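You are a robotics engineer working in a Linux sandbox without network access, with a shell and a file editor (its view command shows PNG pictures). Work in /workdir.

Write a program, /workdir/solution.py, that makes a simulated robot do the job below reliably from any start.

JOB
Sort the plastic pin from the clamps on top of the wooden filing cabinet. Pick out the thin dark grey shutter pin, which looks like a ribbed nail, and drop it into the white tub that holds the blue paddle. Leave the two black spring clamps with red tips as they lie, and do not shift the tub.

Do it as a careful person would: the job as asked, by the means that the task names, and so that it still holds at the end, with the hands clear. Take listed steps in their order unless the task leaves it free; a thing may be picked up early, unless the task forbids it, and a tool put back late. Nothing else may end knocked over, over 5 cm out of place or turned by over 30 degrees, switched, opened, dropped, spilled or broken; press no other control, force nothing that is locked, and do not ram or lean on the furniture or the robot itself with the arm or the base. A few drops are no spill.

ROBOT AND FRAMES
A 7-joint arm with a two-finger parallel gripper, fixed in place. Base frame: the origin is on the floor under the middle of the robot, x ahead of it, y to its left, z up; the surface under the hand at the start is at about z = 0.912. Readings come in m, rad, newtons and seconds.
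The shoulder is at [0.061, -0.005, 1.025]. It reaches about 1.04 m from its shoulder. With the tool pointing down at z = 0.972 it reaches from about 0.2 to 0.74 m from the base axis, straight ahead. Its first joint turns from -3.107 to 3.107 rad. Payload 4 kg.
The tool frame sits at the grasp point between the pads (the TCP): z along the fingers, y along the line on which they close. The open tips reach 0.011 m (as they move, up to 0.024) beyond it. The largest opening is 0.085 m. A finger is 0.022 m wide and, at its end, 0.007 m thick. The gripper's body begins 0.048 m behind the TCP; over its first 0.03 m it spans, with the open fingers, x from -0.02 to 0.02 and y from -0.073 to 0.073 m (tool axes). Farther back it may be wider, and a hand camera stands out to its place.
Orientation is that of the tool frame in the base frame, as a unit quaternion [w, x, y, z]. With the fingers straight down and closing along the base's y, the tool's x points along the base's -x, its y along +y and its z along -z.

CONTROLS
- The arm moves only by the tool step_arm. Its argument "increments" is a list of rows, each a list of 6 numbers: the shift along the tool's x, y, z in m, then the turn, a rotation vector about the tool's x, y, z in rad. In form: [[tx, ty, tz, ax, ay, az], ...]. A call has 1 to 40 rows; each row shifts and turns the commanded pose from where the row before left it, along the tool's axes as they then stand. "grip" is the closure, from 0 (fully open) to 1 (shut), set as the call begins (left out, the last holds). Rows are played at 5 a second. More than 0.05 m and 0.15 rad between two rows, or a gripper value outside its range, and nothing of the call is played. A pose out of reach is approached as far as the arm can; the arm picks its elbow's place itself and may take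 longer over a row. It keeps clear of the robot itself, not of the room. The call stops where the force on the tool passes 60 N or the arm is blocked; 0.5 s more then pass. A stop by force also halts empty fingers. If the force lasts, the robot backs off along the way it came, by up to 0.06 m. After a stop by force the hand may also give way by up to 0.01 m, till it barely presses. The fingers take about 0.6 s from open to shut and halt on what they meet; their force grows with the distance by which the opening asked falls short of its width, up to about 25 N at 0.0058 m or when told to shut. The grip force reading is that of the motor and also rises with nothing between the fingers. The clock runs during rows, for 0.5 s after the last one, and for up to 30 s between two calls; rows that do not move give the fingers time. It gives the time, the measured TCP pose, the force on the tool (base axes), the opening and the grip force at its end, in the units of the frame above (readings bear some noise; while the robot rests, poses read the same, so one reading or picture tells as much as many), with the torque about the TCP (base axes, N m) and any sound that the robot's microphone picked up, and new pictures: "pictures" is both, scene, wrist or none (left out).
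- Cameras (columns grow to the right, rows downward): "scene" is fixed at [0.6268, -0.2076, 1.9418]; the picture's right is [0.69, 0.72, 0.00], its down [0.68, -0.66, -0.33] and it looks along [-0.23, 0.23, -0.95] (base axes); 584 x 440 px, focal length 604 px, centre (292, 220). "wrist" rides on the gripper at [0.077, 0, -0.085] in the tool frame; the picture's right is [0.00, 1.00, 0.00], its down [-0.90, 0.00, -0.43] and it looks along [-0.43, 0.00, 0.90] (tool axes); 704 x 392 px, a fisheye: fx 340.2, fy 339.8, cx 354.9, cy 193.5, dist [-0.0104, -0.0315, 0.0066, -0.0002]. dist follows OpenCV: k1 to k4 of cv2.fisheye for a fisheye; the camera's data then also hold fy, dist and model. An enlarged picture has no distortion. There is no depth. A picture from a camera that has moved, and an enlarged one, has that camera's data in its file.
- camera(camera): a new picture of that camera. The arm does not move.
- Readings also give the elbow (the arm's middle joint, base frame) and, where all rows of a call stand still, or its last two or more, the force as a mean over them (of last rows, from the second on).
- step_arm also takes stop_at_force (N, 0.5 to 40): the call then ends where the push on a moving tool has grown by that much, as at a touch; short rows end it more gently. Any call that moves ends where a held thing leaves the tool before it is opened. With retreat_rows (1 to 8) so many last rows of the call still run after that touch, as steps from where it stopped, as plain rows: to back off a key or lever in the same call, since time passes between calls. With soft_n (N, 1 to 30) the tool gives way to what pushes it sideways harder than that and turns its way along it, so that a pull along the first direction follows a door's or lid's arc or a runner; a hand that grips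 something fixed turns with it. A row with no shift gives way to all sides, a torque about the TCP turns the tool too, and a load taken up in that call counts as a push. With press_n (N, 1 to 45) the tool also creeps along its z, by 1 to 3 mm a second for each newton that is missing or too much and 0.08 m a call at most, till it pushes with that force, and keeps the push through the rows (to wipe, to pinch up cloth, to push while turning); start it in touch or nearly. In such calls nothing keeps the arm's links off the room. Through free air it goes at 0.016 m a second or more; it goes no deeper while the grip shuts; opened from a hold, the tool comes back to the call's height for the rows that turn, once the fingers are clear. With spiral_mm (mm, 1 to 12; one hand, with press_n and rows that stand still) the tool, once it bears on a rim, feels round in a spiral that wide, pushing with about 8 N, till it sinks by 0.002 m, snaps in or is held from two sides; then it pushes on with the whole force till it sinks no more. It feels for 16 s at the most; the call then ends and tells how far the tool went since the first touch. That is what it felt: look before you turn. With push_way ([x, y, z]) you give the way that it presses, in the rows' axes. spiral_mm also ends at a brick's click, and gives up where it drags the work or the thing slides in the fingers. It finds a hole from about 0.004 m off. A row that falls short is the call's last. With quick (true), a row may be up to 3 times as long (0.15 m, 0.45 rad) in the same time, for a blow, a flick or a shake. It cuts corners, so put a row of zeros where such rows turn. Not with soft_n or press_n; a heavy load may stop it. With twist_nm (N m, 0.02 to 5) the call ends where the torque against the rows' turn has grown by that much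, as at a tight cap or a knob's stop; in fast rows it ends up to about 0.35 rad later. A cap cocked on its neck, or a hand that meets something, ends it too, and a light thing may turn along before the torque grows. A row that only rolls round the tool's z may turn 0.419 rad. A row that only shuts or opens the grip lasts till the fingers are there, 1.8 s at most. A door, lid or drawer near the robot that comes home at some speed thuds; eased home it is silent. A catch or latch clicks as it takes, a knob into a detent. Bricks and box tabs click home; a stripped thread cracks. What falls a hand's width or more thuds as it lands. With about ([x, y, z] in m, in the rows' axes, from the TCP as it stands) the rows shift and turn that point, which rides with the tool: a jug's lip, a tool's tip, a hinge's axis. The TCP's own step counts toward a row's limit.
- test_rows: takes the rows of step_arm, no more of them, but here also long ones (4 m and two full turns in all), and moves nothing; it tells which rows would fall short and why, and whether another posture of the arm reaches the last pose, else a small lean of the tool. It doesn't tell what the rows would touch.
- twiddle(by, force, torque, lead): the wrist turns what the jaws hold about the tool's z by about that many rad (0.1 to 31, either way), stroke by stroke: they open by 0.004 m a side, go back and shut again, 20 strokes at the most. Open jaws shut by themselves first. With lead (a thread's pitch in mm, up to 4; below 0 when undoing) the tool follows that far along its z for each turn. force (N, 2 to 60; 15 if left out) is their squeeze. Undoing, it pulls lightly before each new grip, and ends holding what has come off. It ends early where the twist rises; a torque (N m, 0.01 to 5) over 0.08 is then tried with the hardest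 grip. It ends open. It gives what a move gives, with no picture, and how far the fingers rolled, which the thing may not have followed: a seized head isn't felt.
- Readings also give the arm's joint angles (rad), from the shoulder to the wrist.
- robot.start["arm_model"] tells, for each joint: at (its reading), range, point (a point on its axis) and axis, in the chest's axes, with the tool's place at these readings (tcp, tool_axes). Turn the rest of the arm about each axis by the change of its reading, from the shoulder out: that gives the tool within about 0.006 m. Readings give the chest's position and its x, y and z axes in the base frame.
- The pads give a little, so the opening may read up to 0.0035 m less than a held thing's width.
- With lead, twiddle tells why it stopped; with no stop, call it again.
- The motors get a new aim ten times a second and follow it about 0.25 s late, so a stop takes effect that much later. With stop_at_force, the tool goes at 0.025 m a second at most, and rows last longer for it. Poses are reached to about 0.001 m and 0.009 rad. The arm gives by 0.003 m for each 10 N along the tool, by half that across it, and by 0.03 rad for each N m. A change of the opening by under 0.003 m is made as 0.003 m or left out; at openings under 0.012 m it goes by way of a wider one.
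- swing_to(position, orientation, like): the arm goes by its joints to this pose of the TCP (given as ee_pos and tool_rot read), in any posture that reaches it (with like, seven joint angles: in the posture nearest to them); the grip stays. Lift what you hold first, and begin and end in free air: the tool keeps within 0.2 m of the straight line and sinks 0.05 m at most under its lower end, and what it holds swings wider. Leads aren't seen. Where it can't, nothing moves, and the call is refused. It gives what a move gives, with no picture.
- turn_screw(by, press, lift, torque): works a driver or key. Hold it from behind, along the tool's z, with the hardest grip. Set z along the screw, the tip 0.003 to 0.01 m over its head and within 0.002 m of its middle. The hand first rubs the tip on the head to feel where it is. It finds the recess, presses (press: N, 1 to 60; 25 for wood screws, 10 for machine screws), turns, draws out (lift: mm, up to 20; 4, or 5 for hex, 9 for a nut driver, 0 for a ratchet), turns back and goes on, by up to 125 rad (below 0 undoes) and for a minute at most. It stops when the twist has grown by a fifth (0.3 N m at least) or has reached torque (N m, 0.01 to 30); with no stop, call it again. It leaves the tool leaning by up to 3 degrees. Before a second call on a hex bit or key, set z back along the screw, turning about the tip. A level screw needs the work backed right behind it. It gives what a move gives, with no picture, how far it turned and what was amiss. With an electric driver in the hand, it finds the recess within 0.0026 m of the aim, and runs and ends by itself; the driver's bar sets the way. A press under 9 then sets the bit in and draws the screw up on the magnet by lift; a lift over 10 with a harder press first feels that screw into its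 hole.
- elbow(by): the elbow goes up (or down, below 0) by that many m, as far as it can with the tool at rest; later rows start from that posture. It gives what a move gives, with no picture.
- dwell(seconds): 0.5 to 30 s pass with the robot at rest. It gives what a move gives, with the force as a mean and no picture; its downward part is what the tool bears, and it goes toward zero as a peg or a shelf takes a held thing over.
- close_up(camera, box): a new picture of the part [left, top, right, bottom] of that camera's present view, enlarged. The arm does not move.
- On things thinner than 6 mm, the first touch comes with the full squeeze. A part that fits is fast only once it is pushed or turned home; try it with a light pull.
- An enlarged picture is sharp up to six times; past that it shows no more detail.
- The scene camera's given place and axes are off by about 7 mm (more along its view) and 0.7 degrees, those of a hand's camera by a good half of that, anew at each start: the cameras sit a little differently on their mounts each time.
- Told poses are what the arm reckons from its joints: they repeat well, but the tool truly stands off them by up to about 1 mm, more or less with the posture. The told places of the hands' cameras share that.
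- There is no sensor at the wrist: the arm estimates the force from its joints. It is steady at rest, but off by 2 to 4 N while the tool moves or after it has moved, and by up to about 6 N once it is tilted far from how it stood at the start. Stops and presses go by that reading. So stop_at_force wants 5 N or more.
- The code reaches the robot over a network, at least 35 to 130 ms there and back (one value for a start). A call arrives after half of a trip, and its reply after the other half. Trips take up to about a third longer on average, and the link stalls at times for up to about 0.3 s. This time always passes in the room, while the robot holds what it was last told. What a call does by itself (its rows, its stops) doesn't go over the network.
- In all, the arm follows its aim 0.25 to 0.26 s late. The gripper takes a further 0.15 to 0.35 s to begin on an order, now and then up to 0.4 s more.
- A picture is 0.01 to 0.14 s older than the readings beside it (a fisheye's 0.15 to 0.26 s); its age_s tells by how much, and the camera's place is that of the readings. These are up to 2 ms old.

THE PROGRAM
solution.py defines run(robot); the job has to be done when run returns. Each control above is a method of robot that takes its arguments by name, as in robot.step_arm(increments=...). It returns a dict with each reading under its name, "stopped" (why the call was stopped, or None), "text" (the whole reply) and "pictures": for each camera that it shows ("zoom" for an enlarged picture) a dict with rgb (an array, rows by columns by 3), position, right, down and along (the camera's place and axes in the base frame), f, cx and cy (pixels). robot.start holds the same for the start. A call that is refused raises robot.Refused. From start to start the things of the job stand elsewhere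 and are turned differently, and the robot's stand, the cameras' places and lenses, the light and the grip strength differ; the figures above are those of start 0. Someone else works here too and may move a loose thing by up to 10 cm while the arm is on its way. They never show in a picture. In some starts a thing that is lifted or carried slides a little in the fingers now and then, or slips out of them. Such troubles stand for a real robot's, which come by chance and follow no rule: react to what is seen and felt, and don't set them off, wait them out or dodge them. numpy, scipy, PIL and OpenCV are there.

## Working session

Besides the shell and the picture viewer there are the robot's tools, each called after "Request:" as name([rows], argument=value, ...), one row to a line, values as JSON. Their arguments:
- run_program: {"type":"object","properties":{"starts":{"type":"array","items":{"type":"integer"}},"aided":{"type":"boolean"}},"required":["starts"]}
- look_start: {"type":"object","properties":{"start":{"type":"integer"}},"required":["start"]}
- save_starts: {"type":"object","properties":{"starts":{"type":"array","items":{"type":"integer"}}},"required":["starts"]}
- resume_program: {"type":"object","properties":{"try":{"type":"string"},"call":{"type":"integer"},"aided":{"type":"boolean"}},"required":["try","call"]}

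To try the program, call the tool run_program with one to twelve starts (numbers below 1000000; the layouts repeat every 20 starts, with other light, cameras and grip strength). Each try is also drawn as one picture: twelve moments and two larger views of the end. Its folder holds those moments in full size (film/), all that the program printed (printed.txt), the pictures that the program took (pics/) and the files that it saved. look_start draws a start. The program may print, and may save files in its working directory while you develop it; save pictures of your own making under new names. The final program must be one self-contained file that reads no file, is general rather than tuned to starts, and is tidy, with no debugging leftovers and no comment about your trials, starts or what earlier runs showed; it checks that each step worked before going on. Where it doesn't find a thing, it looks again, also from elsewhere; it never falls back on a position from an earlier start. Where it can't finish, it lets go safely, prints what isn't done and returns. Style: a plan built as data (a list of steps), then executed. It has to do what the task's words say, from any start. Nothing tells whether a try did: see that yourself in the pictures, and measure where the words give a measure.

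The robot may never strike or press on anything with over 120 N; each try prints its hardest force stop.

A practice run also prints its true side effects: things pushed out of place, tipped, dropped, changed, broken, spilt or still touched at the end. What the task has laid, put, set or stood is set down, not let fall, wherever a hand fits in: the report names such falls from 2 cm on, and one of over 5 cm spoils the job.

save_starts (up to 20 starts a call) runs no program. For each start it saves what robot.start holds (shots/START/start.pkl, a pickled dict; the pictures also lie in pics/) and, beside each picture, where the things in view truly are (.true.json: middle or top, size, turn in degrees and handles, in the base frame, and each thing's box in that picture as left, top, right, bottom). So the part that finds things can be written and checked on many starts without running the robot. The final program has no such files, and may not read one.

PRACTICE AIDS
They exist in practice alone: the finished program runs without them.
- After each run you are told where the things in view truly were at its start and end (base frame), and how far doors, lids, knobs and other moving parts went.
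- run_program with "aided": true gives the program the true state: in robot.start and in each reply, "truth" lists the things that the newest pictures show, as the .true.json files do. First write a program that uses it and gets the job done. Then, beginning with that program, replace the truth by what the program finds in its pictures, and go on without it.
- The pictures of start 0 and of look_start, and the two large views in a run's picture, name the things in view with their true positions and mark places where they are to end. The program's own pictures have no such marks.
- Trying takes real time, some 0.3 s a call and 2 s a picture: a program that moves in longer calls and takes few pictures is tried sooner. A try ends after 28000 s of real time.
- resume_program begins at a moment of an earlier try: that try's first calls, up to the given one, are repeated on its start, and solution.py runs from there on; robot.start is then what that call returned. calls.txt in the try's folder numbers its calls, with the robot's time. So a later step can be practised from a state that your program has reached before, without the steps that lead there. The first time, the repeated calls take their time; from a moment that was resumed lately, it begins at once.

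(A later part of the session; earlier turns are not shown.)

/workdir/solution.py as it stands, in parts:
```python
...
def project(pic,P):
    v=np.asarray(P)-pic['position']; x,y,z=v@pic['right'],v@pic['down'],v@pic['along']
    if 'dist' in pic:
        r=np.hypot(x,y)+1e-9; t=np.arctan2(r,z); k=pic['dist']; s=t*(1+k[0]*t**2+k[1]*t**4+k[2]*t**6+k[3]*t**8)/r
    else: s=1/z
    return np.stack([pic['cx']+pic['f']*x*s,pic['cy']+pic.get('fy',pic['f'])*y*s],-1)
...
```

Request:
run_program(starts=[1,10,12,2,16,17,6,25], aided=true)

```text
start 1: the program ran to its end; ended at 32 s after 27 calls; force stops 0; side effects: none; picture: runs/006_start1/film.png
truly, at the start (base frame, m): mangled pin middle [0.633, -0.045, 0.918], turned 135.0 degrees; old compound tub middle [0.417, -0.205, 0.975], turned -155.0 degrees; spring clamp middle [0.514, -0.064, 0.925], turned 151.0 degrees; spring clamp middle [0.721, -0.129, 0.924], turned 123.0 degrees; plastic paint paddle middle [0.396, -0.227, 1.002], turned 134.0 degrees; cordless drill middle [0.322, -0.293, 1.023], turned 140.0 degrees
truly, at the end (base frame, m): mangled pin middle [0.434, -0.178, 0.93], turned 55.0 degrees; old compound tub middle [0.417, -0.205, 0.975], turned -155.0 degrees; spring clamp middle [0.514, -0.064, 0.925], turned 151.0 degrees; spring clamp middle [0.721, -0.129, 0.924], turned 123.0 degrees; plastic paint paddle middle [0.396, -0.227, 1.002], turned 135.0 degrees; cordless drill middle [0.322, -0.293, 1.023], turned 140.0 degrees; cordless drill middle [0.275, -0.41, 1.023], turned 127.0 degrees; tape measure middle [0.637, -0.353, 0.945], turned 135.0 degrees
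survey 6.2 err [-0.1 -0.3 -0.8] gap 0.0852 [-0.4, -0.6, -0.8] [2.426, -0.314, 2.239, 1.129, 0.33, 1.37, -0.175] []
hover 9.0 err [0.3 0.2 1. ] gap 0.0276 [-1.3, -0.5, 1.7] [2.651, -0.794, 2.225, 1.002, 0.6, 1.58, 0.543] []
low 10.2 err [ 0.4  0.  -0.8] gap 0.0276 [-1.6, -0.4, 0.7] [2.623, -0.829, 2.222, 1.115, 0.628, 1.464, 0.501] []
low2 11.1 err [0.1 0.7 0.7] gap 0.0276 [-1.7, 0.8, -0.3] [2.634, -0.829, 2.227, 1.105, 0.634, 1.478, 0.497] []
touch 14.1 err [ 0.2  0.1 10.6] gap 0.0276 [-1.9, -0.1, 2.4] [2.615, -0.859, 2.241, 1.194, 0.648, 1.37, 0.482] ["stopped in row 12: the force on the tool changed by as much as was asked; the commanded pose now lies on the row's line, as far along as the tool got"]
up 15.0 err [-0.3  0.2 -0.4] gap 0.0276 [-1.7, -0.7, 1.2] [2.615, -0.857, 2.243, 1.194, 0.646, 1.372, 0.473] []
grip 0.0068 41.3
lift 17.1 err [-0.2  0.8 -0.2] gap 0.0068 [-1.1, -0.5, -2.4] [2.634, -0.82, 2.203, 1.061, 0.634, 1.531, 0.513] []
   moved lift_w mangled pin [0.633, -0.044, 0.977] 136.0 87
lift2 18.6 err [-0.2 -0.5 -0.6] gap 0.0068 [-2.0, -1.8, 0.0] [2.737, -0.787, 2.194, 0.703, 0.642, 1.845, 0.618] []
tub 22.0 err [-0.6 -0.2  0. ] gap 0.0068 [-1.0, -0.4, -0.9] [1.979, 0.209, 2.587, 1.826, -0.033, 1.054, -0.187] []
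   moved tub_w mangled pin [0.399, -0.187, 1.115] 55.0 62
abovetub 23.7 err [ 0.6  0.  -0.8] gap 0.0068 [-0.9, -0.6, 0.4] [2.091, -0.286, 2.445, 1.419, 0.183, 1.504, -0.421] []
   moved abovetub_w mangled pin [0.426, -0.196, 1.08] 46.0 87
intub 27.3 err [ 0.5  0.4 -0.5] gap 0.0068 [-1.2, -1.5, 1.4] [2.082, -0.323, 2.45, 1.623, 0.211, 1.269, -0.452] []
   moved intub_w mangled pin [0.426, -0.196, 1.006] 46.0 87
grip 0.024 0.0
out 29.8 err [-0.4  0.   0.3] gap 0.024 [-0.7, -0.8, 0.6] [2.075, -0.283, 2.428, 1.424, 0.187, 1.503, -0.431] []
check 31.4 err [ 0.1 -1.3 -0.2] gap 0.024 [-0.3, 0.0, 0.0] [1.958, 0.204, 2.566, 1.819, -0.031, 1.061, -0.187] []
   moved check_w mangled pin [0.434, -0.178, 0.93] 55.0 97

start 10: the program ran to its end; ended at 32 s after 27 calls; force stops 0; side effects: none; picture: runs/006_start10/film.png
truly, at the start (base frame, m): mangled pin middle [0.668, -0.08, 0.918], turned 135.0 degrees; old compound tub middle [0.453, -0.24, 0.975], turned -155.0 degrees; spring clamp middle [0.615, 0.0, 0.925], turned 8.0 degrees; spring clamp middle [0.589, -0.305, 0.924], turned -129.0 degrees
truly, at the end (base frame, m): mangled pin middle [0.466, -0.211, 0.931], turned 92.0 degrees; old compound tub middle [0.453, -0.24, 0.975], turned -155.0 degrees; spring clamp middle [0.615, 0.0, 0.925], turned 8.0 degrees; spring clamp middle [0.589, -0.305, 0.924], turned -129.0 degrees; plastic paint paddle middle [0.431, -0.262, 1.002], turned 134.0 degrees; cordless drill middle [0.357, -0.328, 1.023], turned 140.0 degrees; cordless drill middle [0.31, -0.445, 1.023], turned 127.0 degrees; tape measure middle [0.672, -0.389, 0.945], turned 135.0 degrees
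survey 6.2 err [-0.2 -0.1 -0.2] gap 0.0853 [-1.7, -0.7, -1.7] [0.152, 0.361, 0.501, 0.97, -0.237, 1.41, 0.136] []
hover 8.7 err [ 0.1 -0.3 -0.1] gap 0.0277 [0.8, -0.8, -1.1] [-0.04, 0.785, 0.262, 0.773, -0.187, 1.593, 1.012] []
low 9.9 err [-0.1  0.9  0.4] gap 0.0277 [-0.9, 0.8, -1.3] [-0.014, 0.805, 0.298, 0.883, -0.215, 1.484, 1.033] []
low2 10.8 err [ 0.7 -0.6 -0.1] gap 0.0277 [-0.9, -0.2, -1.7] [-0.016, 0.806, 0.3, 0.881, -0.215, 1.484, 1.026] []
touch 14.0 err [-0.5  0.3 10.9] gap 0.0277 [-1.0, -0.6, -0.3] [-0.012, 0.817, 0.286, 0.988, -0.215, 1.36, 1.044] ["stopped in row 13: the force on the tool changed by as much as was asked; the commanded pose now lies on the row's line, as far along as the tool got"]
up 14.9 err [ 0.9 -0.2 -0.2] gap 0.0277 [0.6, -0.9, -2.0] [-0.009, 0.819, 0.29, 0.979, -0.209, 1.368, 1.038] []
grip 0.0068 39.8
lift 17.1 err [-1.1  0.1 -0.7] gap 0.0068 [-0.3, -1.7, -2.3] [-0.024, 0.785, 0.284, 0.855, -0.202, 1.52, 1.025] []
   moved lift_w mangled pin [0.667, -0.079, 0.977] 136.0 86
lift2 18.6 err [-0.6 -0.3 -1. ] gap 0.0068 [-1.0, 0.9, -2.9] [-0.065, 0.785, 0.272, 0.494, -0.204, 1.831, 0.986] []
tub 21.9 err [0.6 0.5 0.2] gap 0.0068 [0.5, 1.6, -1.6] [0.232, -0.052, 0.627, 1.719, 0.213, 1.059, -0.45] []
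   moved tub_w mangled pin [0.436, -0.222, 1.116] 55.0 61
abovetub 23.6 err [-0.2 -0.7 -0.4] gap 0.0068 [-0.5, -0.1, -0.1] [-0.086, 0.401, 0.709, 1.258, -0.257, 1.569, -0.033] []
   moved abovetub_w mangled pin [0.462, -0.232, 1.081] 46.0 86
intub 27.3 err [-1.   0.9  0. ] gap 0.0068 [-0.5, -1.6, -0.8] [-0.075, 0.426, 0.684, 1.464, -0.272, 1.342, -0.01] []
   moved intub_w mangled pin [0.461, -0.231, 1.007] 46.0 86
grip 0.0241 0.0
out 29.7 err [-0.2  0.2  0. ] gap 0.0241 [0.0, 0.5, -1.8] [-0.077, 0.4, 0.717, 1.262, -0.258, 1.566, -0.031] []
check 31.3 err [ 0.2 -0.1 -0.2] gap 0.0241 [-0.7, -0.1, -2.2] [0.272, -0.054, 0.663, 1.721, 0.223, 1.059, -0.461] []
   moved check_w mangled pin [0.466, -0.211, 0.931] 92.0 99

start 12: the program ran to its end; ended at 31 s after 27 calls; force stops 0; side effects: none; picture: runs/006_start12/film.png
truly, at the start (base frame, m): mangled pin middle [0.636, -0.051, 0.918], turned 145.0 degrees; old compound tub middle [0.417, -0.205, 0.975], turned -155.0 degrees; spring clamp middle [0.743, 0.008, 0.925], turned -32.0 degrees; spring clamp middle [0.645, -0.213, 0.924], turned -29.0 degrees; plastic paint paddle middle [0.396, -0.227, 1.002], turned 134.0 degrees; cordless drill middle [0.322, -0.293, 1.023], turned 140.0 degrees; cordless drill middle [0.275, -0.41, 1.023], turned 127.0 degrees
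truly, at the end (base frame, m): mangled pin middle [0.441, -0.183, 0.931], turned 106.0 degrees; old compound tub middle [0.417, -0.205, 0.975], turned -155.0 degrees; spring clamp middle [0.743, 0.008, 0.925], turned -32.0 degrees; spring clamp middle [0.645, -0.213, 0.924], turned -29.0 degrees; plastic paint paddle middle [0.396, -0.227, 1.002], turned 134.0 degrees; cordless drill middle [0.322, -0.293, 1.023], turned 140.0 degrees; cordless drill middle [0.275, -0.41, 1.023], turned 127.0 degrees; tape measure middle [0.637, -0.353, 0.945], turned 135.0 degrees
survey 5.8 err [ 0.4 -0.3 -0.2] gap 0.0853 [1.2, -1.3, -0.9] [-0.045, 0.253, 0.068, 1.094, -0.023, 1.351, 0.021] []
hover 8.5 err [-0.2  0.6  0.3] gap 0.0267 [1.3, -0.4, 0.0] [-0.145, 0.684, -0.119, 0.962, 0.068, 1.497, 1.007] []
low 9.6 err [-0.2  0.5  0.2] gap 0.0267 [1.4, -0.7, -0.3] [-0.145, 0.703, -0.115, 1.07, 0.077, 1.375, 0.997] []
low2 10.6 err [-0.6  0.1 -0.9] gap 0.0267 [2.5, -1.2, -2.4] [-0.147, 0.705, -0.115, 1.072, 0.077, 1.374, 0.998] []
touch 13.7 err [-0.6  0.2 10.5] gap 0.0267 [-0.3, -1.5, 0.8] [-0.148, 0.73, -0.119, 1.152, 0.082, 1.267, 1.0] ["stopped in row 13: the force on the tool changed by as much as was asked; the commanded pose now lies on the row's line, as far along as the tool got"]
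up 14.5 err [ 0.2  0.  -0.5] gap 0.0267 [0.3, -2.0, 0.2] [-0.148, 0.73, -0.119, 1.148, 0.082, 1.271, 1.0] []
grip 0.0069 21.5
lift 16.6 err [-0.5 -0.4 -0.1] gap 0.0069 [1.7, -2.4, -1.9] [-0.145, 0.689, -0.119, 1.03, 0.08, 1.426, 1.0] []
   moved lift_w mangled pin [0.635, -0.051, 0.977] 152.0 87
lift2 18.1 err [0.4 0.6 0. ] gap 0.0069 [1.0, -2.6, -1.7] [-0.126, 0.705, -0.113, 0.649, 0.079, 1.791, 1.014] []
tub 21.9 err [ 0.7 -0.9  0.4] gap 0.0069 [0.0, -1.0, 1.6] [-0.169, -0.136, 0.159, 1.798, 0.237, 1.094, -0.517] []
   moved tub_w mangled pin [0.4, -0.188, 1.116] 96.0 62
abovetub 23.5 err [0.  0.  0.5] gap 0.0069 [1.0, -1.2, -1.0] [-0.281, 0.237, 0.286, 1.417, -0.066, 1.491, -0.225] []
   moved abovetub_w mangled pin [0.426, -0.197, 1.082] 53.0 87
intub 27.2 err [-0.3  0.4  0.2] gap 0.0069 [0.5, -0.6, -0.7] [-0.284, 0.278, 0.279, 1.607, -0.08, 1.271, -0.211] []
   moved intub_w mangled pin [0.425, -0.197, 1.007] 52.0 87
grip 0.0239 0.0
out 29.6 err [ 0.6  0.  -0.4] gap 0.0239 [0.3, -1.8, -1.1] [-0.283, 0.244, 0.286, 1.41, -0.068, 1.497, -0.223] []
check 31.2 err [-0.1  0.8  0.5] gap 0.0239 [1.1, -1.0, -0.9] [-0.155, -0.15, 0.169, 1.81, 0.239, 1.082, -0.524] []
   moved check_w mangled pin [0.441, -0.183, 0.931] 106.0 100

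start 2: the program ran to its end; ended at 31 s after 27 calls; force stops 0; side effects: none; picture: runs/006_start2/film.png
truly, at the start (base frame, m): mangled pin middle [0.704, -0.045, 0.918], turned 135.0 degrees; old compound tub middle [0.488, -0.205, 0.975], turned -155.0 degrees; spring clamp middle [0.74, 0.16, 0.925], turned -32.0 degrees; spring clamp middle [0.575, -0.101, 0.924], turned -32.0 degrees
truly, at the end (base frame, m): mangled pin middle [0.519, -0.2, 0.929], turned -23.0 degrees; old compound tub middle [0.488, -0.205, 0.975], turned -155.0 degrees; spring clamp middle [0.74, 0.16, 0.925], turned -32.0 degrees; spring clamp middle [0.575, -0.101, 0.924], turned -32.0 degrees; plastic paint paddle middle [0.466, -0.227, 1.002], turned 134.0 degrees; cordless drill middle [0.392, -0.293, 1.023], turned 140.0 degrees; cordless drill middle [0.346, -0.41, 1.023], turned 127.0 degrees; tape measure middle [0.707, -0.353, 0.945], turned 135.0 degrees
survey 6.1 err [-0.2 -0.4  0.9] gap 0.0851 [-1.5, 1.1, 2.0] [0.037, 0.443, 0.234, 0.819, -0.141, 1.447, 0.072] []
hover 8.6 err [ 0.2 -0.4  0. ] gap 0.0272 [-0.7, -0.2, 2.7] [-0.056, 0.916, 0.072, 0.497, -0.059, 1.724, 0.878] []
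low 9.8 err [-0.3 -0.1 -0.5] gap 0.0272 [-0.2, 1.0, 0.3] [-0.047, 0.902, 0.072, 0.672, -0.049, 1.567, 0.878] []
low2 10.6 err [0.8 0.2 0. ] gap 0.0272 [-1.2, 0.5, 0.9] [-0.052, 0.916, 0.068, 0.644, -0.058, 1.59, 0.871] []
touch 13.8 err [-0.3 -1.1 10.6] gap 0.0272 [-0.8, 0.3, 2.2] [-0.038, 0.908, 0.103, 0.785, -0.082, 1.447, 0.902] ["stopped in row 13: the force on the tool changed by as much as was asked; the commanded pose now lies on the row's line, as far along as the tool got"]
up 14.6 err [-0.1  0.  -0.1] gap 0.0272 [-0.6, 0.3, -0.1] [-0.04, 0.916, 0.101, 0.766, -0.084, 1.466, 0.902] []
grip 0.0067 37.5
lift 16.9 err [-0.1  0.  -0.5] gap 0.0067 [-0.2, 1.6, -0.1] [-0.045, 0.902, 0.103, 0.606, -0.082, 1.634, 0.887] []
   moved lift_w mangled pin [0.704, -0.046, 0.977] 136.0 86
lift2 18.4 err [0.  1.3 0.8] gap 0.0067 [-0.7, 0.3, 1.0] [-0.045, 0.782, 0.099, 0.499, -0.073, 1.709, 0.881] []
tub 21.7 err [0.1 0.5 0. ] gap 0.0067 [-2.2, -1.0, 0.9] [0.131, 0.014, 0.417, 1.667, 0.229, 1.079, -0.567] []
   moved tub_w mangled pin [0.47, -0.187, 1.117] 55.0 61
abovetub 23.3 err [ 0.1 -0.1 -0.2] gap 0.0067 [0.8, -0.6, 0.4] [-0.143, 0.415, 0.473, 1.189, -0.185, 1.578, -0.204] []
   moved abovetub_w mangled pin [0.497, -0.198, 1.082] 46.0 87
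intub 27.0 err [-0.1 -0.1 -0.4] gap 0.0067 [-0.2, -0.3, 1.9] [-0.112, 0.443, 0.492, 1.398, -0.208, 1.353, -0.182] []
   moved intub_w mangled pin [0.497, -0.197, 1.007] 46.0 87
grip 0.024 0.1
out 29.4 err [ 0.3 -0.8  0.4] gap 0.024 [0.9, -0.5, -0.1] [-0.127, 0.417, 0.497, 1.19, -0.194, 1.578, -0.204] []
check 30.9 err [-0.   0.2 -0.5] gap 0.024 [-2.4, -1.0, 0.8] [0.166, 0.016, 0.459, 1.663, 0.222, 1.08, -0.559] []
   moved check_w mangled pin [0.519, -0.2, 0.929] -23.0 97

start 16: the program ran to its end; ended at 33 s after 27 calls; force stops 0; side effects: none; picture: runs/006_start16/film.png
truly, at the start (base frame, m): mangled pin middle [0.633, -0.045, 0.918], turned 135.0 degrees; old compound tub middle [0.417, -0.205, 0.975], turned -155.0 degrees; spring clamp middle [0.834, -0.145, 0.925], turned 46.0 degrees; spring clamp middle [0.669, 0.062, 0.924], turned 118.0 degrees; plastic paint paddle middle [0.396, -0.227, 1.002], turned 134.0 degrees; cordless drill middle [0.322, -0.293, 1.023], turned 140.0 degrees
truly, at the end (base frame, m): mangled pin middle [0.448, -0.203, 0.929], turned 0.0 degrees; old compound tub middle [0.417, -0.205, 0.975], turned -155.0 degrees; spring clamp middle [0.834, -0.145, 0.925], turned 46.0 degrees; spring clamp middle [0.669, 0.062, 0.924], turned 118.0 degrees; plastic paint paddle middle [0.396, -0.227, 1.002], turned 134.0 degrees; cordless drill middle [0.322, -0.293, 1.023], turned 140.0 degrees; cordless drill middle [0.275, -0.41, 1.023], turned 127.0 degrees; tape measure middle [0.637, -0.353, 0.945], turned 135.0 degrees
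survey 6.2 err [-0.4  0.1  0.2] gap 0.0852 [-0.2, 1.5, 0.6] [-0.497, 0.305, -0.654, 1.086, 0.265, 1.372, -0.168] []
hover 9.0 err [ 0.7  0.4 -0.3] gap 0.0276 [-0.6, -0.3, -0.4] [-0.375, 0.768, -0.724, 0.96, 0.476, 1.557, 0.59] []
low 10.3 err [-0.1  0.2  0.3] gap 0.0276 [0.6, 1.3, -1.6] [-0.405, 0.794, -0.737, 1.073, 0.503, 1.438, 0.553] []
low2 11.3 err [ 0.4 -0.4 -0.7] gap 0.0276 [0.3, 1.5, -2.3] [-0.405, 0.796, -0.737, 1.073, 0.504, 1.438, 0.555] []
touch 14.5 err [-0.5 -0.4 11.2] gap 0.0276 [-0.6, 1.9, 0.8] [-0.412, 0.822, -0.717, 1.154, 0.515, 1.34, 0.534] ["stopped in row 12: the force on the tool changed by as much as was asked; the commanded pose now lies on the row's line, as far along as the tool got"]
up 15.5 err [ 0.3  0.  -0.5] gap 0.0276 [-0.3, 1.2, 0.0] [-0.403, 0.822, -0.71, 1.145, 0.518, 1.349, 0.524] []
grip 0.0067 27.6
lift 17.8 err [-0.2 -0.2  0.6] gap 0.0067 [-0.5, 0.1, 0.2] [-0.391, 0.777, -0.721, 1.023, 0.482, 1.494, 0.578] []
   moved lift_w mangled pin [0.633, -0.046, 0.979] 137.0 86
lift2 19.3 err [ 0.3  0.5 -0.6] gap 0.0067 [-0.9, 2.0, -0.9] [-0.291, 0.759, -0.693, 0.656, 0.468, 1.826, 0.665] []
tub 22.8 err [-0.5 -0.6 -0.3] gap 0.0067 [-0.9, 2.5, 1.9] [-0.829, -0.145, -0.386, 1.799, 0.105, 1.054, -0.382] []
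   moved tub_w mangled pin [0.4, -0.188, 1.115] 57.0 61
abovetub 24.7 err [ 0.5 -0.1 -0.1] gap 0.0067 [-0.3, 1.6, 0.7] [-0.822, 0.281, -0.45, 1.386, 0.12, 1.508, -0.408] []
   moved abovetub_w mangled pin [0.426, -0.197, 1.081] 46.0 87
intub 28.5 err [ 0.5 -0.1 -0.7] gap 0.0067 [-0.5, 0.0, 1.2] [-0.813, 0.312, -0.429, 1.59, 0.134, 1.269, -0.426] []
   moved intub_w mangled pin [0.426, -0.197, 1.006] 46.0 86
grip 0.024 0.0
out 31.2 err [-0.6  0.1  0.2] gap 0.024 [1.0, -1.3, 0.5] [-0.803, 0.269, -0.419, 1.396, 0.11, 1.497, -0.398] []
check 32.8 err [ 0.7 -0.5  0.2] gap 0.024 [0.3, 0.4, 0.3] [-0.845, -0.14, -0.403, 1.791, 0.105, 1.061, -0.38] []
   moved check_w mangled pin [0.448, -0.203, 0.929] 0.0 92

start 17: the program ran to its end; ended at 30 s after 27 calls; force stops 0; side effects: none; picture: runs/006_start17/film.png
truly, at the start (base frame, m): mangled pin middle [0.633, 0.026, 0.918], turned 135.0 degrees; old compound tub middle [0.417, -0.134, 0.975], turned -155.0 degrees; spring clamp middle [0.764, 0.283, 0.925], turned 15.0 degrees; spring clamp middle [0.507, -0.045, 0.924], turned -45.0 degrees; plastic paint paddle middle [0.396, -0.156, 1.002], turned 134.0 degrees; cordless drill middle [0.322, -0.222, 1.023], turned 140.0 degrees; cordless drill middle [0.275, -0.339, 1.023], turned 127.0 degrees
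truly, at the end (base frame, m): mangled pin middle [0.437, -0.11, 0.93], turned 49.0 degrees; old compound tub middle [0.417, -0.134, 0.975], turned -155.0 degrees; spring clamp middle [0.764, 0.283, 0.925], turned 15.0 degrees; spring clamp middle [0.507, -0.045, 0.924], turned -45.0 degrees; plastic paint paddle middle [0.395, -0.156, 1.001], turned 134.0 degrees; cordless drill middle [0.322, -0.222, 1.023], turned 140.0 degrees; cordless drill middle [0.275, -0.339, 1.023], turned 127.0 degrees; tape measure middle [0.637, -0.283, 0.945], turned 135.0 degrees
survey 6.0 err [-0.1  0.3 -0.4] gap 0.0853 [0.4, -0.2, -0.7] [2.58, -0.297, 2.302, 1.134, 0.295, 1.361, -0.154] []
hover 8.3 err [-0.6  0.5  0.3] gap 0.0276 [1.9, -0.1, -0.6] [2.786, -0.78, 2.267, 1.009, 0.569, 1.569, 0.433] []
low 9.4 err [ 0.  -0.3  0.1] gap 0.0276 [0.6, -0.2, -1.4] [2.77, -0.805, 2.293, 1.115, 0.574, 1.45, 0.408] []
low2 10.2 err [ 0.  -0.4 -0.2] gap 0.0276 [-0.1, -0.3, -1.2] [2.77, -0.805, 2.293, 1.117, 0.574, 1.447, 0.407] []
touch 13.3 err [ 0.1 -0.6 10.7] gap 0.0276 [0.1, -0.7, 0.0] [2.752, -0.841, 2.29, 1.196, 0.611, 1.358, 0.379] ["stopped in row 13: the force on the tool changed by as much as was asked; the commanded pose now lies on the row's line, as far along as the tool got"]
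up 14.2 err [-0.1  0.4 -0.4] gap 0.0276 [0.8, -0.5, -0.9] [2.754, -0.841, 2.288, 1.196, 0.611, 1.36, 0.379] []
grip 0.0069 39.9
lift 16.4 err [-0.4  0.3  0.4] gap 0.0069 [1.4, -0.4, 0.0] [2.763, -0.801, 2.246, 1.072, 0.595, 1.51, 0.403] []
   moved lift_w mangled pin [0.633, 0.026, 0.978] 136.0 87
lift2 17.9 err [ 0.3  0.5 -0.4] gap 0.0069 [0.2, -0.3, -0.8] [2.868, -0.777, 2.236, 0.703, 0.607, 1.84, 0.499] []
tub 21.2 err [ 0.4 -0.6  1.6] gap 0.0069 [0.1, 0.9, -1.9] [2.265, 0.25, 2.621, 1.848, 0.073, 1.103, -0.459] []
   moved tub_w mangled pin [0.399, -0.117, 1.118] 55.0 61
abovetub 22.8 err [ 0.2 -0.3 -0.4] gap 0.0069 [0.4, 1.2, -0.5] [2.302, -0.192, 2.581, 1.503, 0.105, 1.48, -0.503] []
   moved abovetub_w mangled pin [0.426, -0.127, 1.082] 46.0 87
intub 26.4 err [ 0.2 -0.4  0.5] gap 0.0069 [0.8, 0.3, 0.5] [2.313, -0.234, 2.592, 1.698, 0.131, 1.248, -0.539] []
   moved intub_w mangled pin [0.425, -0.126, 1.008] 46.0 87
grip 0.0239 0.0
out 28.8 err [-0.4 -0.2 -0.3] gap 0.0239 [-0.4, -1.3, -0.3] [2.255, -0.187, 2.529, 1.515, 0.11, 1.468, -0.518] []
check 30.3 err [-0.4 -0.2  0.1] gap 0.0239 [0.9, -0.8, -0.5] [2.257, 0.248, 2.618, 1.847, 0.065, 1.107, -0.452] []
   moved check_w mangled pin [0.437, -0.11, 0.93] 49.0 95

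start 6: the program ran to its end; ended at 33 s after 27 calls; force stops 0; side effects: none; picture: runs/006_start6/film.png
truly, at the start (base frame, m): mangled pin middle [0.668, -0.08, 0.918], turned 135.0 degrees; old compound tub middle [0.453, -0.24, 0.975], turned -155.0 degrees; spring clamp middle [0.827, -0.17, 0.925], turned 170.0 degrees; spring clamp middle [0.556, -0.148, 0.924], turned -60.0 degrees; cordless drill middle [0.357, -0.328, 1.023], turned 140.0 degrees; cordless drill middle [0.31, -0.445, 1.023], turned 127.0 degrees; plastic paint paddle middle [0.431, -0.262, 1.002], turned 134.0 degrees
truly, at the end (base frame, m): mangled pin middle [0.483, -0.231, 0.932], turned -16.0 degrees; old compound tub middle [0.453, -0.24, 0.975], turned -155.0 degrees; spring clamp middle [0.827, -0.17, 0.925], turned 170.0 degrees; spring clamp middle [0.556, -0.148, 0.924], turned -60.0 degrees; plastic paint paddle middle [0.431, -0.262, 1.001], turned 134.0 degrees; cordless drill middle [0.357, -0.328, 1.023], turned 140.0 degrees; cordless drill middle [0.31, -0.445, 1.023], turned 127.0 degrees; tape measure middle [0.672, -0.389, 0.945], turned 135.0 degrees
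survey 5.9 err [-0.3  0.4 -0.8] gap 0.0851 [-0.8, 0.0, -0.6] [-0.216, 0.353, -0.145, 0.963, 0.07, 1.384, -0.038] []
hover 8.6 err [-0.3  0.6  0.4] gap 0.0275 [-1.7, 0.0, -0.3] [-0.222, 0.808, -0.269, 0.742, 0.194, 1.611, 0.831] []
low 9.9 err [0.2 0.  0.2] gap 0.0275 [-0.1, -0.5, 1.0] [-0.253, 0.819, -0.305, 0.874, 0.218, 1.473, 0.803] []
low2 10.9 err [ 0.  -0.1  0.6] gap 0.0275 [-1.1, 1.4, 0.7] [-0.253, 0.819, -0.305, 0.876, 0.218, 1.473, 0.803] []
touch 14.1 err [ 0.1 -0.6 10.6] gap 0.0275 [-0.8, -0.3, 0.8] [-0.258, 0.84, -0.3, 0.963, 0.223, 1.367, 0.792] ["stopped in row 13: the force on the tool changed by as much as was asked; the commanded pose now lies on the row's line, as far along as the tool got"]
up 15.1 err [ 0.3  0.4 -0.3] gap 0.0275 [-0.9, -0.2, -0.1] [-0.258, 0.838, -0.3, 0.962, 0.222, 1.368, 0.794] []
grip 0.0067 26.9
lift 17.5 err [-0.1  0.1  0.6] gap 0.0067 [-0.5, 1.3, -0.1] [-0.241, 0.813, -0.297, 0.815, 0.216, 1.538, 0.81] []
   moved lift_w mangled pin [0.668, -0.081, 0.978] 136.0 87
lift2 19.1 err [-0.2  0.3 -0.1] gap 0.0067 [0.5, 0.1, -1.2] [-0.197, 0.801, -0.281, 0.48, 0.216, 1.827, 0.85] []
tub 22.5 err [ 0.1 -0.9 -2. ] gap 0.0067 [-0.9, -0.1, -0.3] [-0.407, -0.026, 0.021, 1.71, 0.173, 1.044, -0.412] []
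   moved tub_w mangled pin [0.435, -0.223, 1.114] 56.0 61
abovetub 24.3 err [0.  0.2 0.7] gap 0.0067 [-1.4, -0.2, 0.5] [-0.483, 0.361, 0.068, 1.234, -0.026, 1.548, -0.243] []
   moved abovetub_w mangled pin [0.462, -0.232, 1.082] 46.0 87
intub 28.1 err [ 0.2  0.  -0.7] gap 0.0067 [-1.0, -0.2, -0.2] [-0.482, 0.389, 0.066, 1.442, -0.028, 1.314, -0.232] []
   moved intub_w mangled pin [0.462, -0.231, 1.006] 47.0 87
grip 0.024 0.2
out 30.8 err [-0.1  0.5  0. ] gap 0.024 [-0.7, 0.2, 0.1] [-0.478, 0.358, 0.077, 1.244, -0.028, 1.538, -0.241] []
check 32.5 err [ 0.7  0.  -0.2] gap 0.024 [-0.9, -0.3, -2.3] [-0.379, -0.023, 0.045, 1.698, 0.173, 1.059, -0.407] []
   moved check_w mangled pin [0.483, -0.231, 0.932] -16.0 83

start 25: the program ran to its end; ended at 33 s after 27 calls; force stops 0; side effects: none; picture: runs/006_start25/film.png
truly, at the start (base frame, m): mangled pin middle [0.704, -0.045, 0.918], turned 135.0 degrees; old compound tub middle [0.488, -0.205, 0.975], turned -155.0 degrees; spring clamp middle [0.852, 0.096, 0.925], turned -62.0 degrees; spring clamp middle [0.866, -0.155, 0.924], turned 77.0 degrees; plastic paint paddle middle [0.466, -0.227, 1.002], turned 134.0 degrees; cordless drill middle [0.392, -0.293, 1.023], turned 140.0 degrees
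truly, at the end (base frame, m): mangled pin middle [0.513, -0.185, 0.933], turned 24.0 degrees; old compound tub middle [0.488, -0.205, 0.975], turned -155.0 degrees; spring clamp middle [0.852, 0.096, 0.925], turned -62.0 degrees; spring clamp middle [0.866, -0.155, 0.924], turned 77.0 degrees; plastic paint paddle middle [0.466, -0.226, 1.002], turned 134.0 degrees; cordless drill middle [0.392, -0.293, 1.023], turned 140.0 degrees; cordless drill middle [0.346, -0.41, 1.023], turned 127.0 degrees; tape measure middle [0.707, -0.353, 0.945], turned 135.0 degrees
survey 6.4 err [-0.1  0.2 -1. ] gap 0.0852 [0.4, -2.0, 1.1] [2.693, -0.494, 2.414, 0.843, 0.415, 1.459, -0.166] []
hover 9.1 err [-0.8  0.6  1.2] gap 0.0276 [0.4, -0.9, -0.2] [2.866, -0.983, 2.335, 0.508, 0.653, 1.778, 0.693] []
low 10.4 err [ 0.6 -1.1 -0.4] gap 0.0276 [0.5, 0.0, 0.1] [2.829, -0.986, 2.375, 0.667, 0.621, 1.639, 0.658] []
low2 11.4 err [-0.2  0.   0.4] gap 0.0276 [0.1, -0.7, -0.7] [2.815, -0.972, 2.37, 0.703, 0.614, 1.613, 0.639] []
touch 14.6 err [-0.4 -0.7 10.8] gap 0.0276 [-0.2, -1.7, 1.0] [2.784, -0.995, 2.358, 0.806, 0.634, 1.513, 0.602] ["stopped in row 12: the force on the tool changed by as much as was asked; the commanded pose now lies on the row's line, as far along as the tool got"]
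up 15.6 err [ 0.6  1.  -0.3] gap 0.0276 [0.6, -1.3, -0.2] [2.798, -1.004, 2.36, 0.78, 0.639, 1.539, 0.616] []
grip 0.0068 33.2
lift 17.8 err [-1.  -0.1  0.7] gap 0.0068 [0.5, -0.1, -1.5] [2.824, -0.972, 2.328, 0.635, 0.649, 1.682, 0.658] []
   moved lift_w mangled pin [0.703, -0.046, 0.978] 137.0 86
lift2 19.4 err [ 0.3 -0.3 -0.7] gap 0.0068 [0.0, -1.3, -0.2] [2.845, -0.848, 2.321, 0.518, 0.644, 1.752, 0.695] []
tub 22.8 err [-0.6  0.5 -0.6] gap 0.0068 [-0.6, -3.0, -2.1] [2.196, -0.009, 2.532, 1.674, 0.22, 1.068, -0.515] []
   moved tub_w mangled pin [0.469, -0.187, 1.116] 55.0 61
abovetub 24.6 err [0.4 0.4 0.4] gap 0.0068 [-0.8, -1.0, 0.9] [2.33, -0.436, 2.573, 1.194, 0.225, 1.573, -0.501] []
   moved abovetub_w mangled pin [0.497, -0.197, 1.082] 46.0 86
intub 28.4 err [-0.1 -0.5 -0.2] gap 0.0068 [0.7, -0.3, 1.0] [2.309, -0.464, 2.576, 1.401, 0.244, 1.346, -0.527] []
   moved intub_w mangled pin [0.496, -0.197, 1.007] 46.0 86
grip 0.024 0.0
out 31.1 err [-0.4 -0.2  0.4] gap 0.024 [-0.1, 0.3, 0.2] [2.337, -0.436, 2.587, 1.192, 0.22, 1.576, -0.492] []
check 32.7 err [ 0.6 -0.6 -0.9] gap 0.024 [0.4, -1.7, -0.1] [2.227, -0.01, 2.564, 1.674, 0.223, 1.065, -0.517] []
   moved check_w mangled pin [0.513, -0.185, 0.933] 24.0 102
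```

```bash
cd /workdir; cat > dev/mont.py <<'EOF'
import pickle,sys,cv2,numpy as np,glob
def grid(ims,n,out):
    h=max(i.shape[0] for i in ims); w=max(i.shape[1] for i in ims)
    ims=[cv2.copyMakeBorder(i,0,h-i.shape[0],0,w-i.shape[1],0) for i in ims]
    while len(ims)%n: ims.append(ims[0]*0)
    cv2.imwrite(out,np.vstack([np.hstack(ims[r:r+n]) for r in range(0,len(ims),n)]))
if __name__=='__main__':
    ims=[]
    for s in (1,10,12,2):
        L={t:r for t,r,_ in pickle.load(open(f'runs/006_start{s}/log.pkl','rb'))}
        for t in ('survey_z','hover_z','check_z'):
            ims.append(cv2.resize(L[t]['pictures']['zoom']['rgb'][...,::-1],(400,400),interpolation=cv2.INTER_AREA))
        ims.append(cv2.resize(L['tub_w']['pictures']['wrist']['rgb'][:,155:555,::-1],(400,400)))
    grid(ims,4,'/tmp/a.png')
EOF
python3 dev/mont.py
```

```text
(no output)
```

View /tmp/a.png

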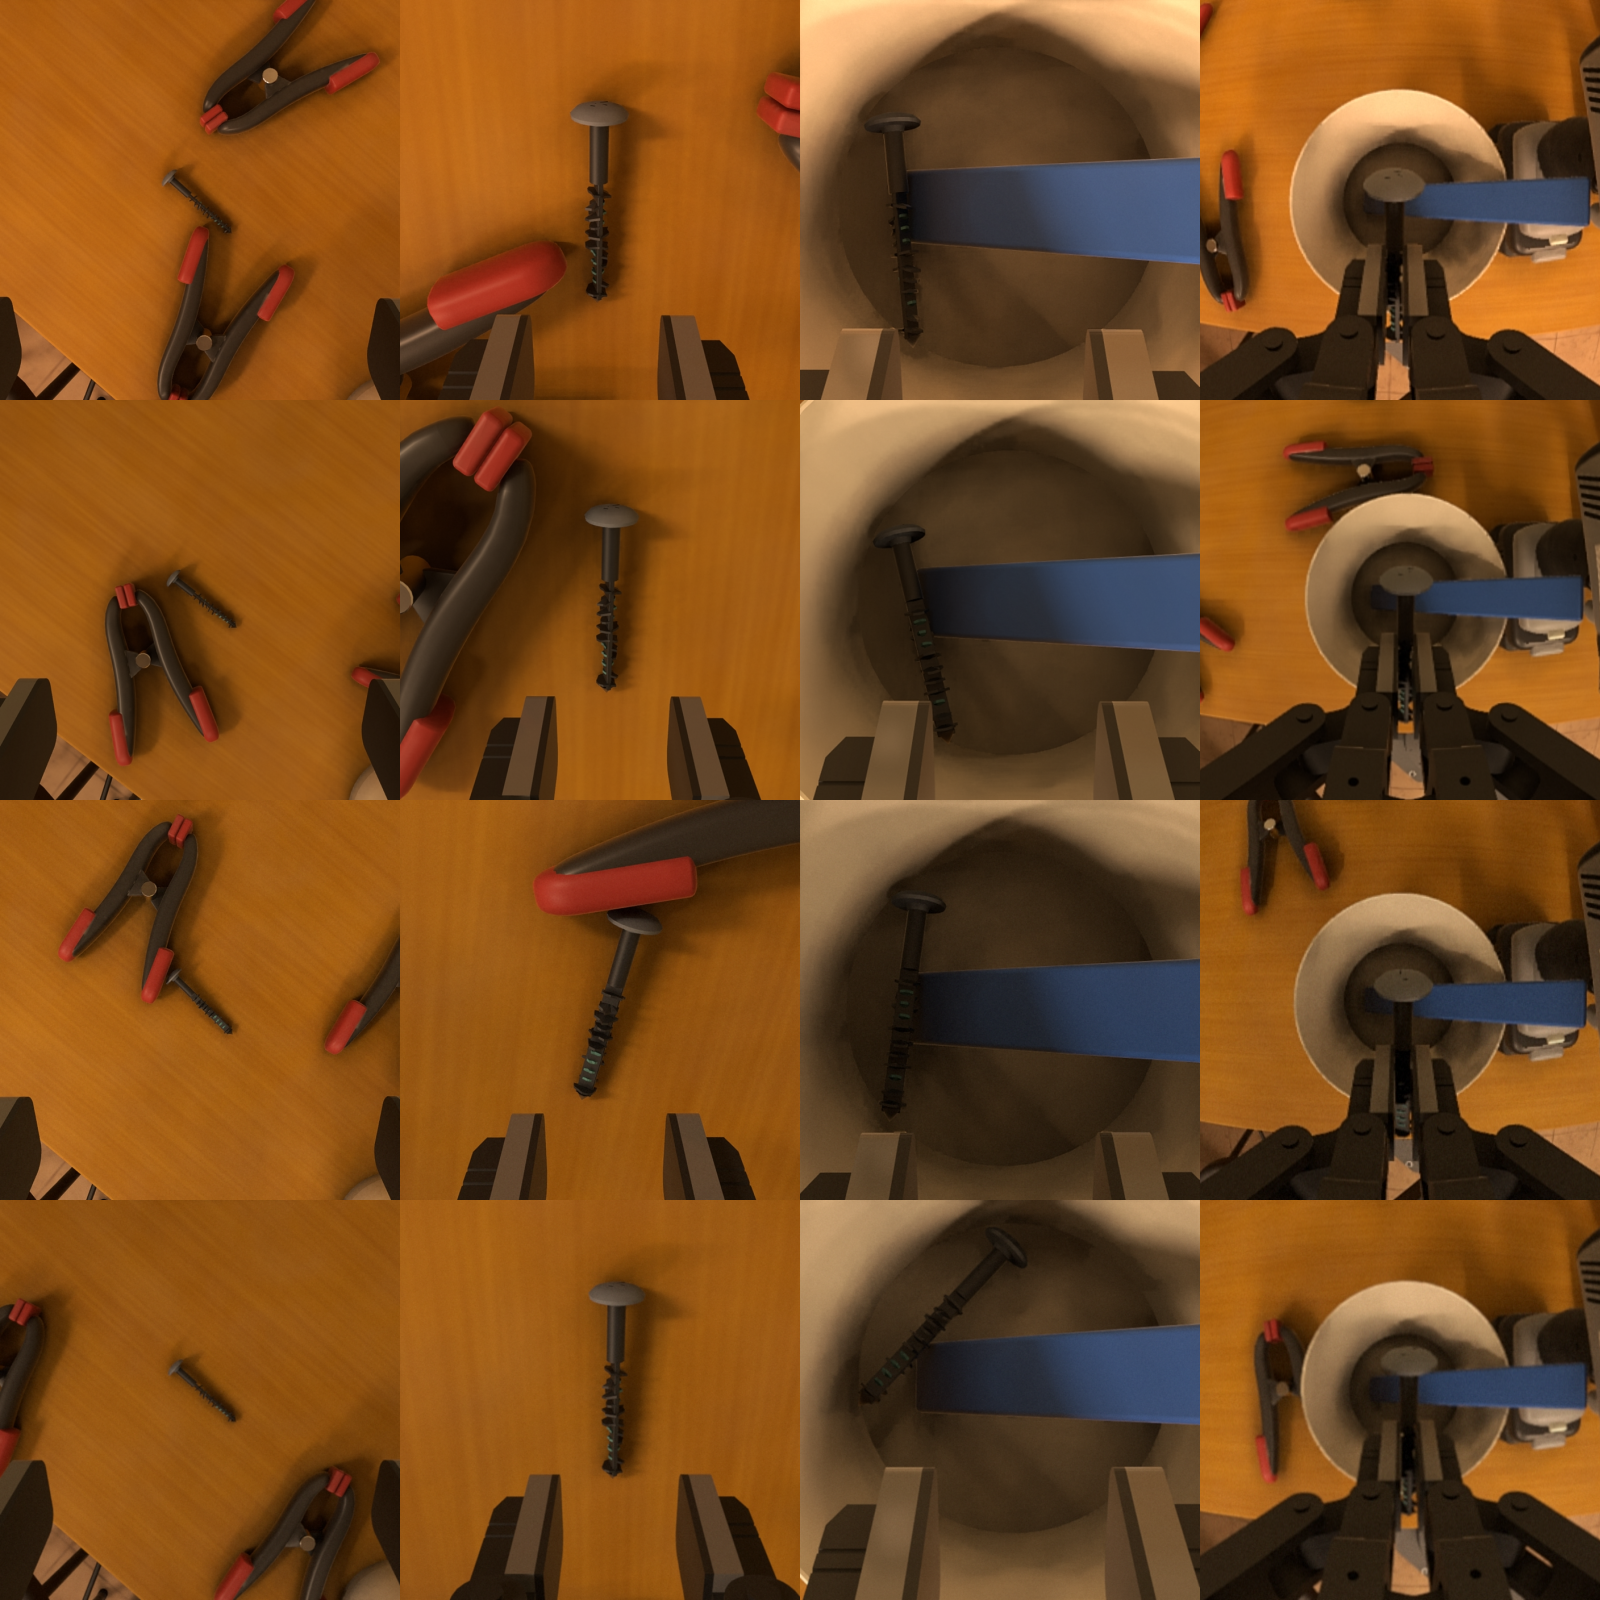

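```bash
cd /workdir; cat > dev/t2.py <<'EOF'
import sys; sys.path.insert(0,'dev'); sys.path.insert(0,'.')
from mont import *
from solution import project
from scipy.spatial.transform import Rotation as Rot
ims=[]
for s,tag in ((2,'hover_w'),(6,'lift_w'),(17,'survey_w')):
    L={t:(r,p) for t,r,p in pickle.load(open(f'runs/006_start{s}/log.pkl','rb'))}
    r,p=L[tag]; pic=r['pictures']['wrist']; q=p['tool_rot']; R=Rot.from_quat([*q[1:],q[0]]).as_matrix()
    y,z=np.meshgrid(np.arange(-.08,.08,.00025),np.arange(.04,-.06,-.00025))
    P=np.stack([0*y+0.011,y,z],-1)@R.T+p['ee_pos']
    uv=project(pic,P).astype(np.float32); im=cv2.remap(pic['rgb'][...,::-1],uv[...,0],uv[...,1],1)
    im=(255*(im/255.)**0.6).astype(np.uint8)
    im[::40]=(0,255,0); im[:,::40]=(0,160,0); im[160]=255; im[:,320]=255
    ims.append(im); print(p['finger_gap'])
grid(ims,3,'/tmp/a.png')
EOF
python3 dev/t2.py
```

```text
0.0272
0.0067
0.0853
```

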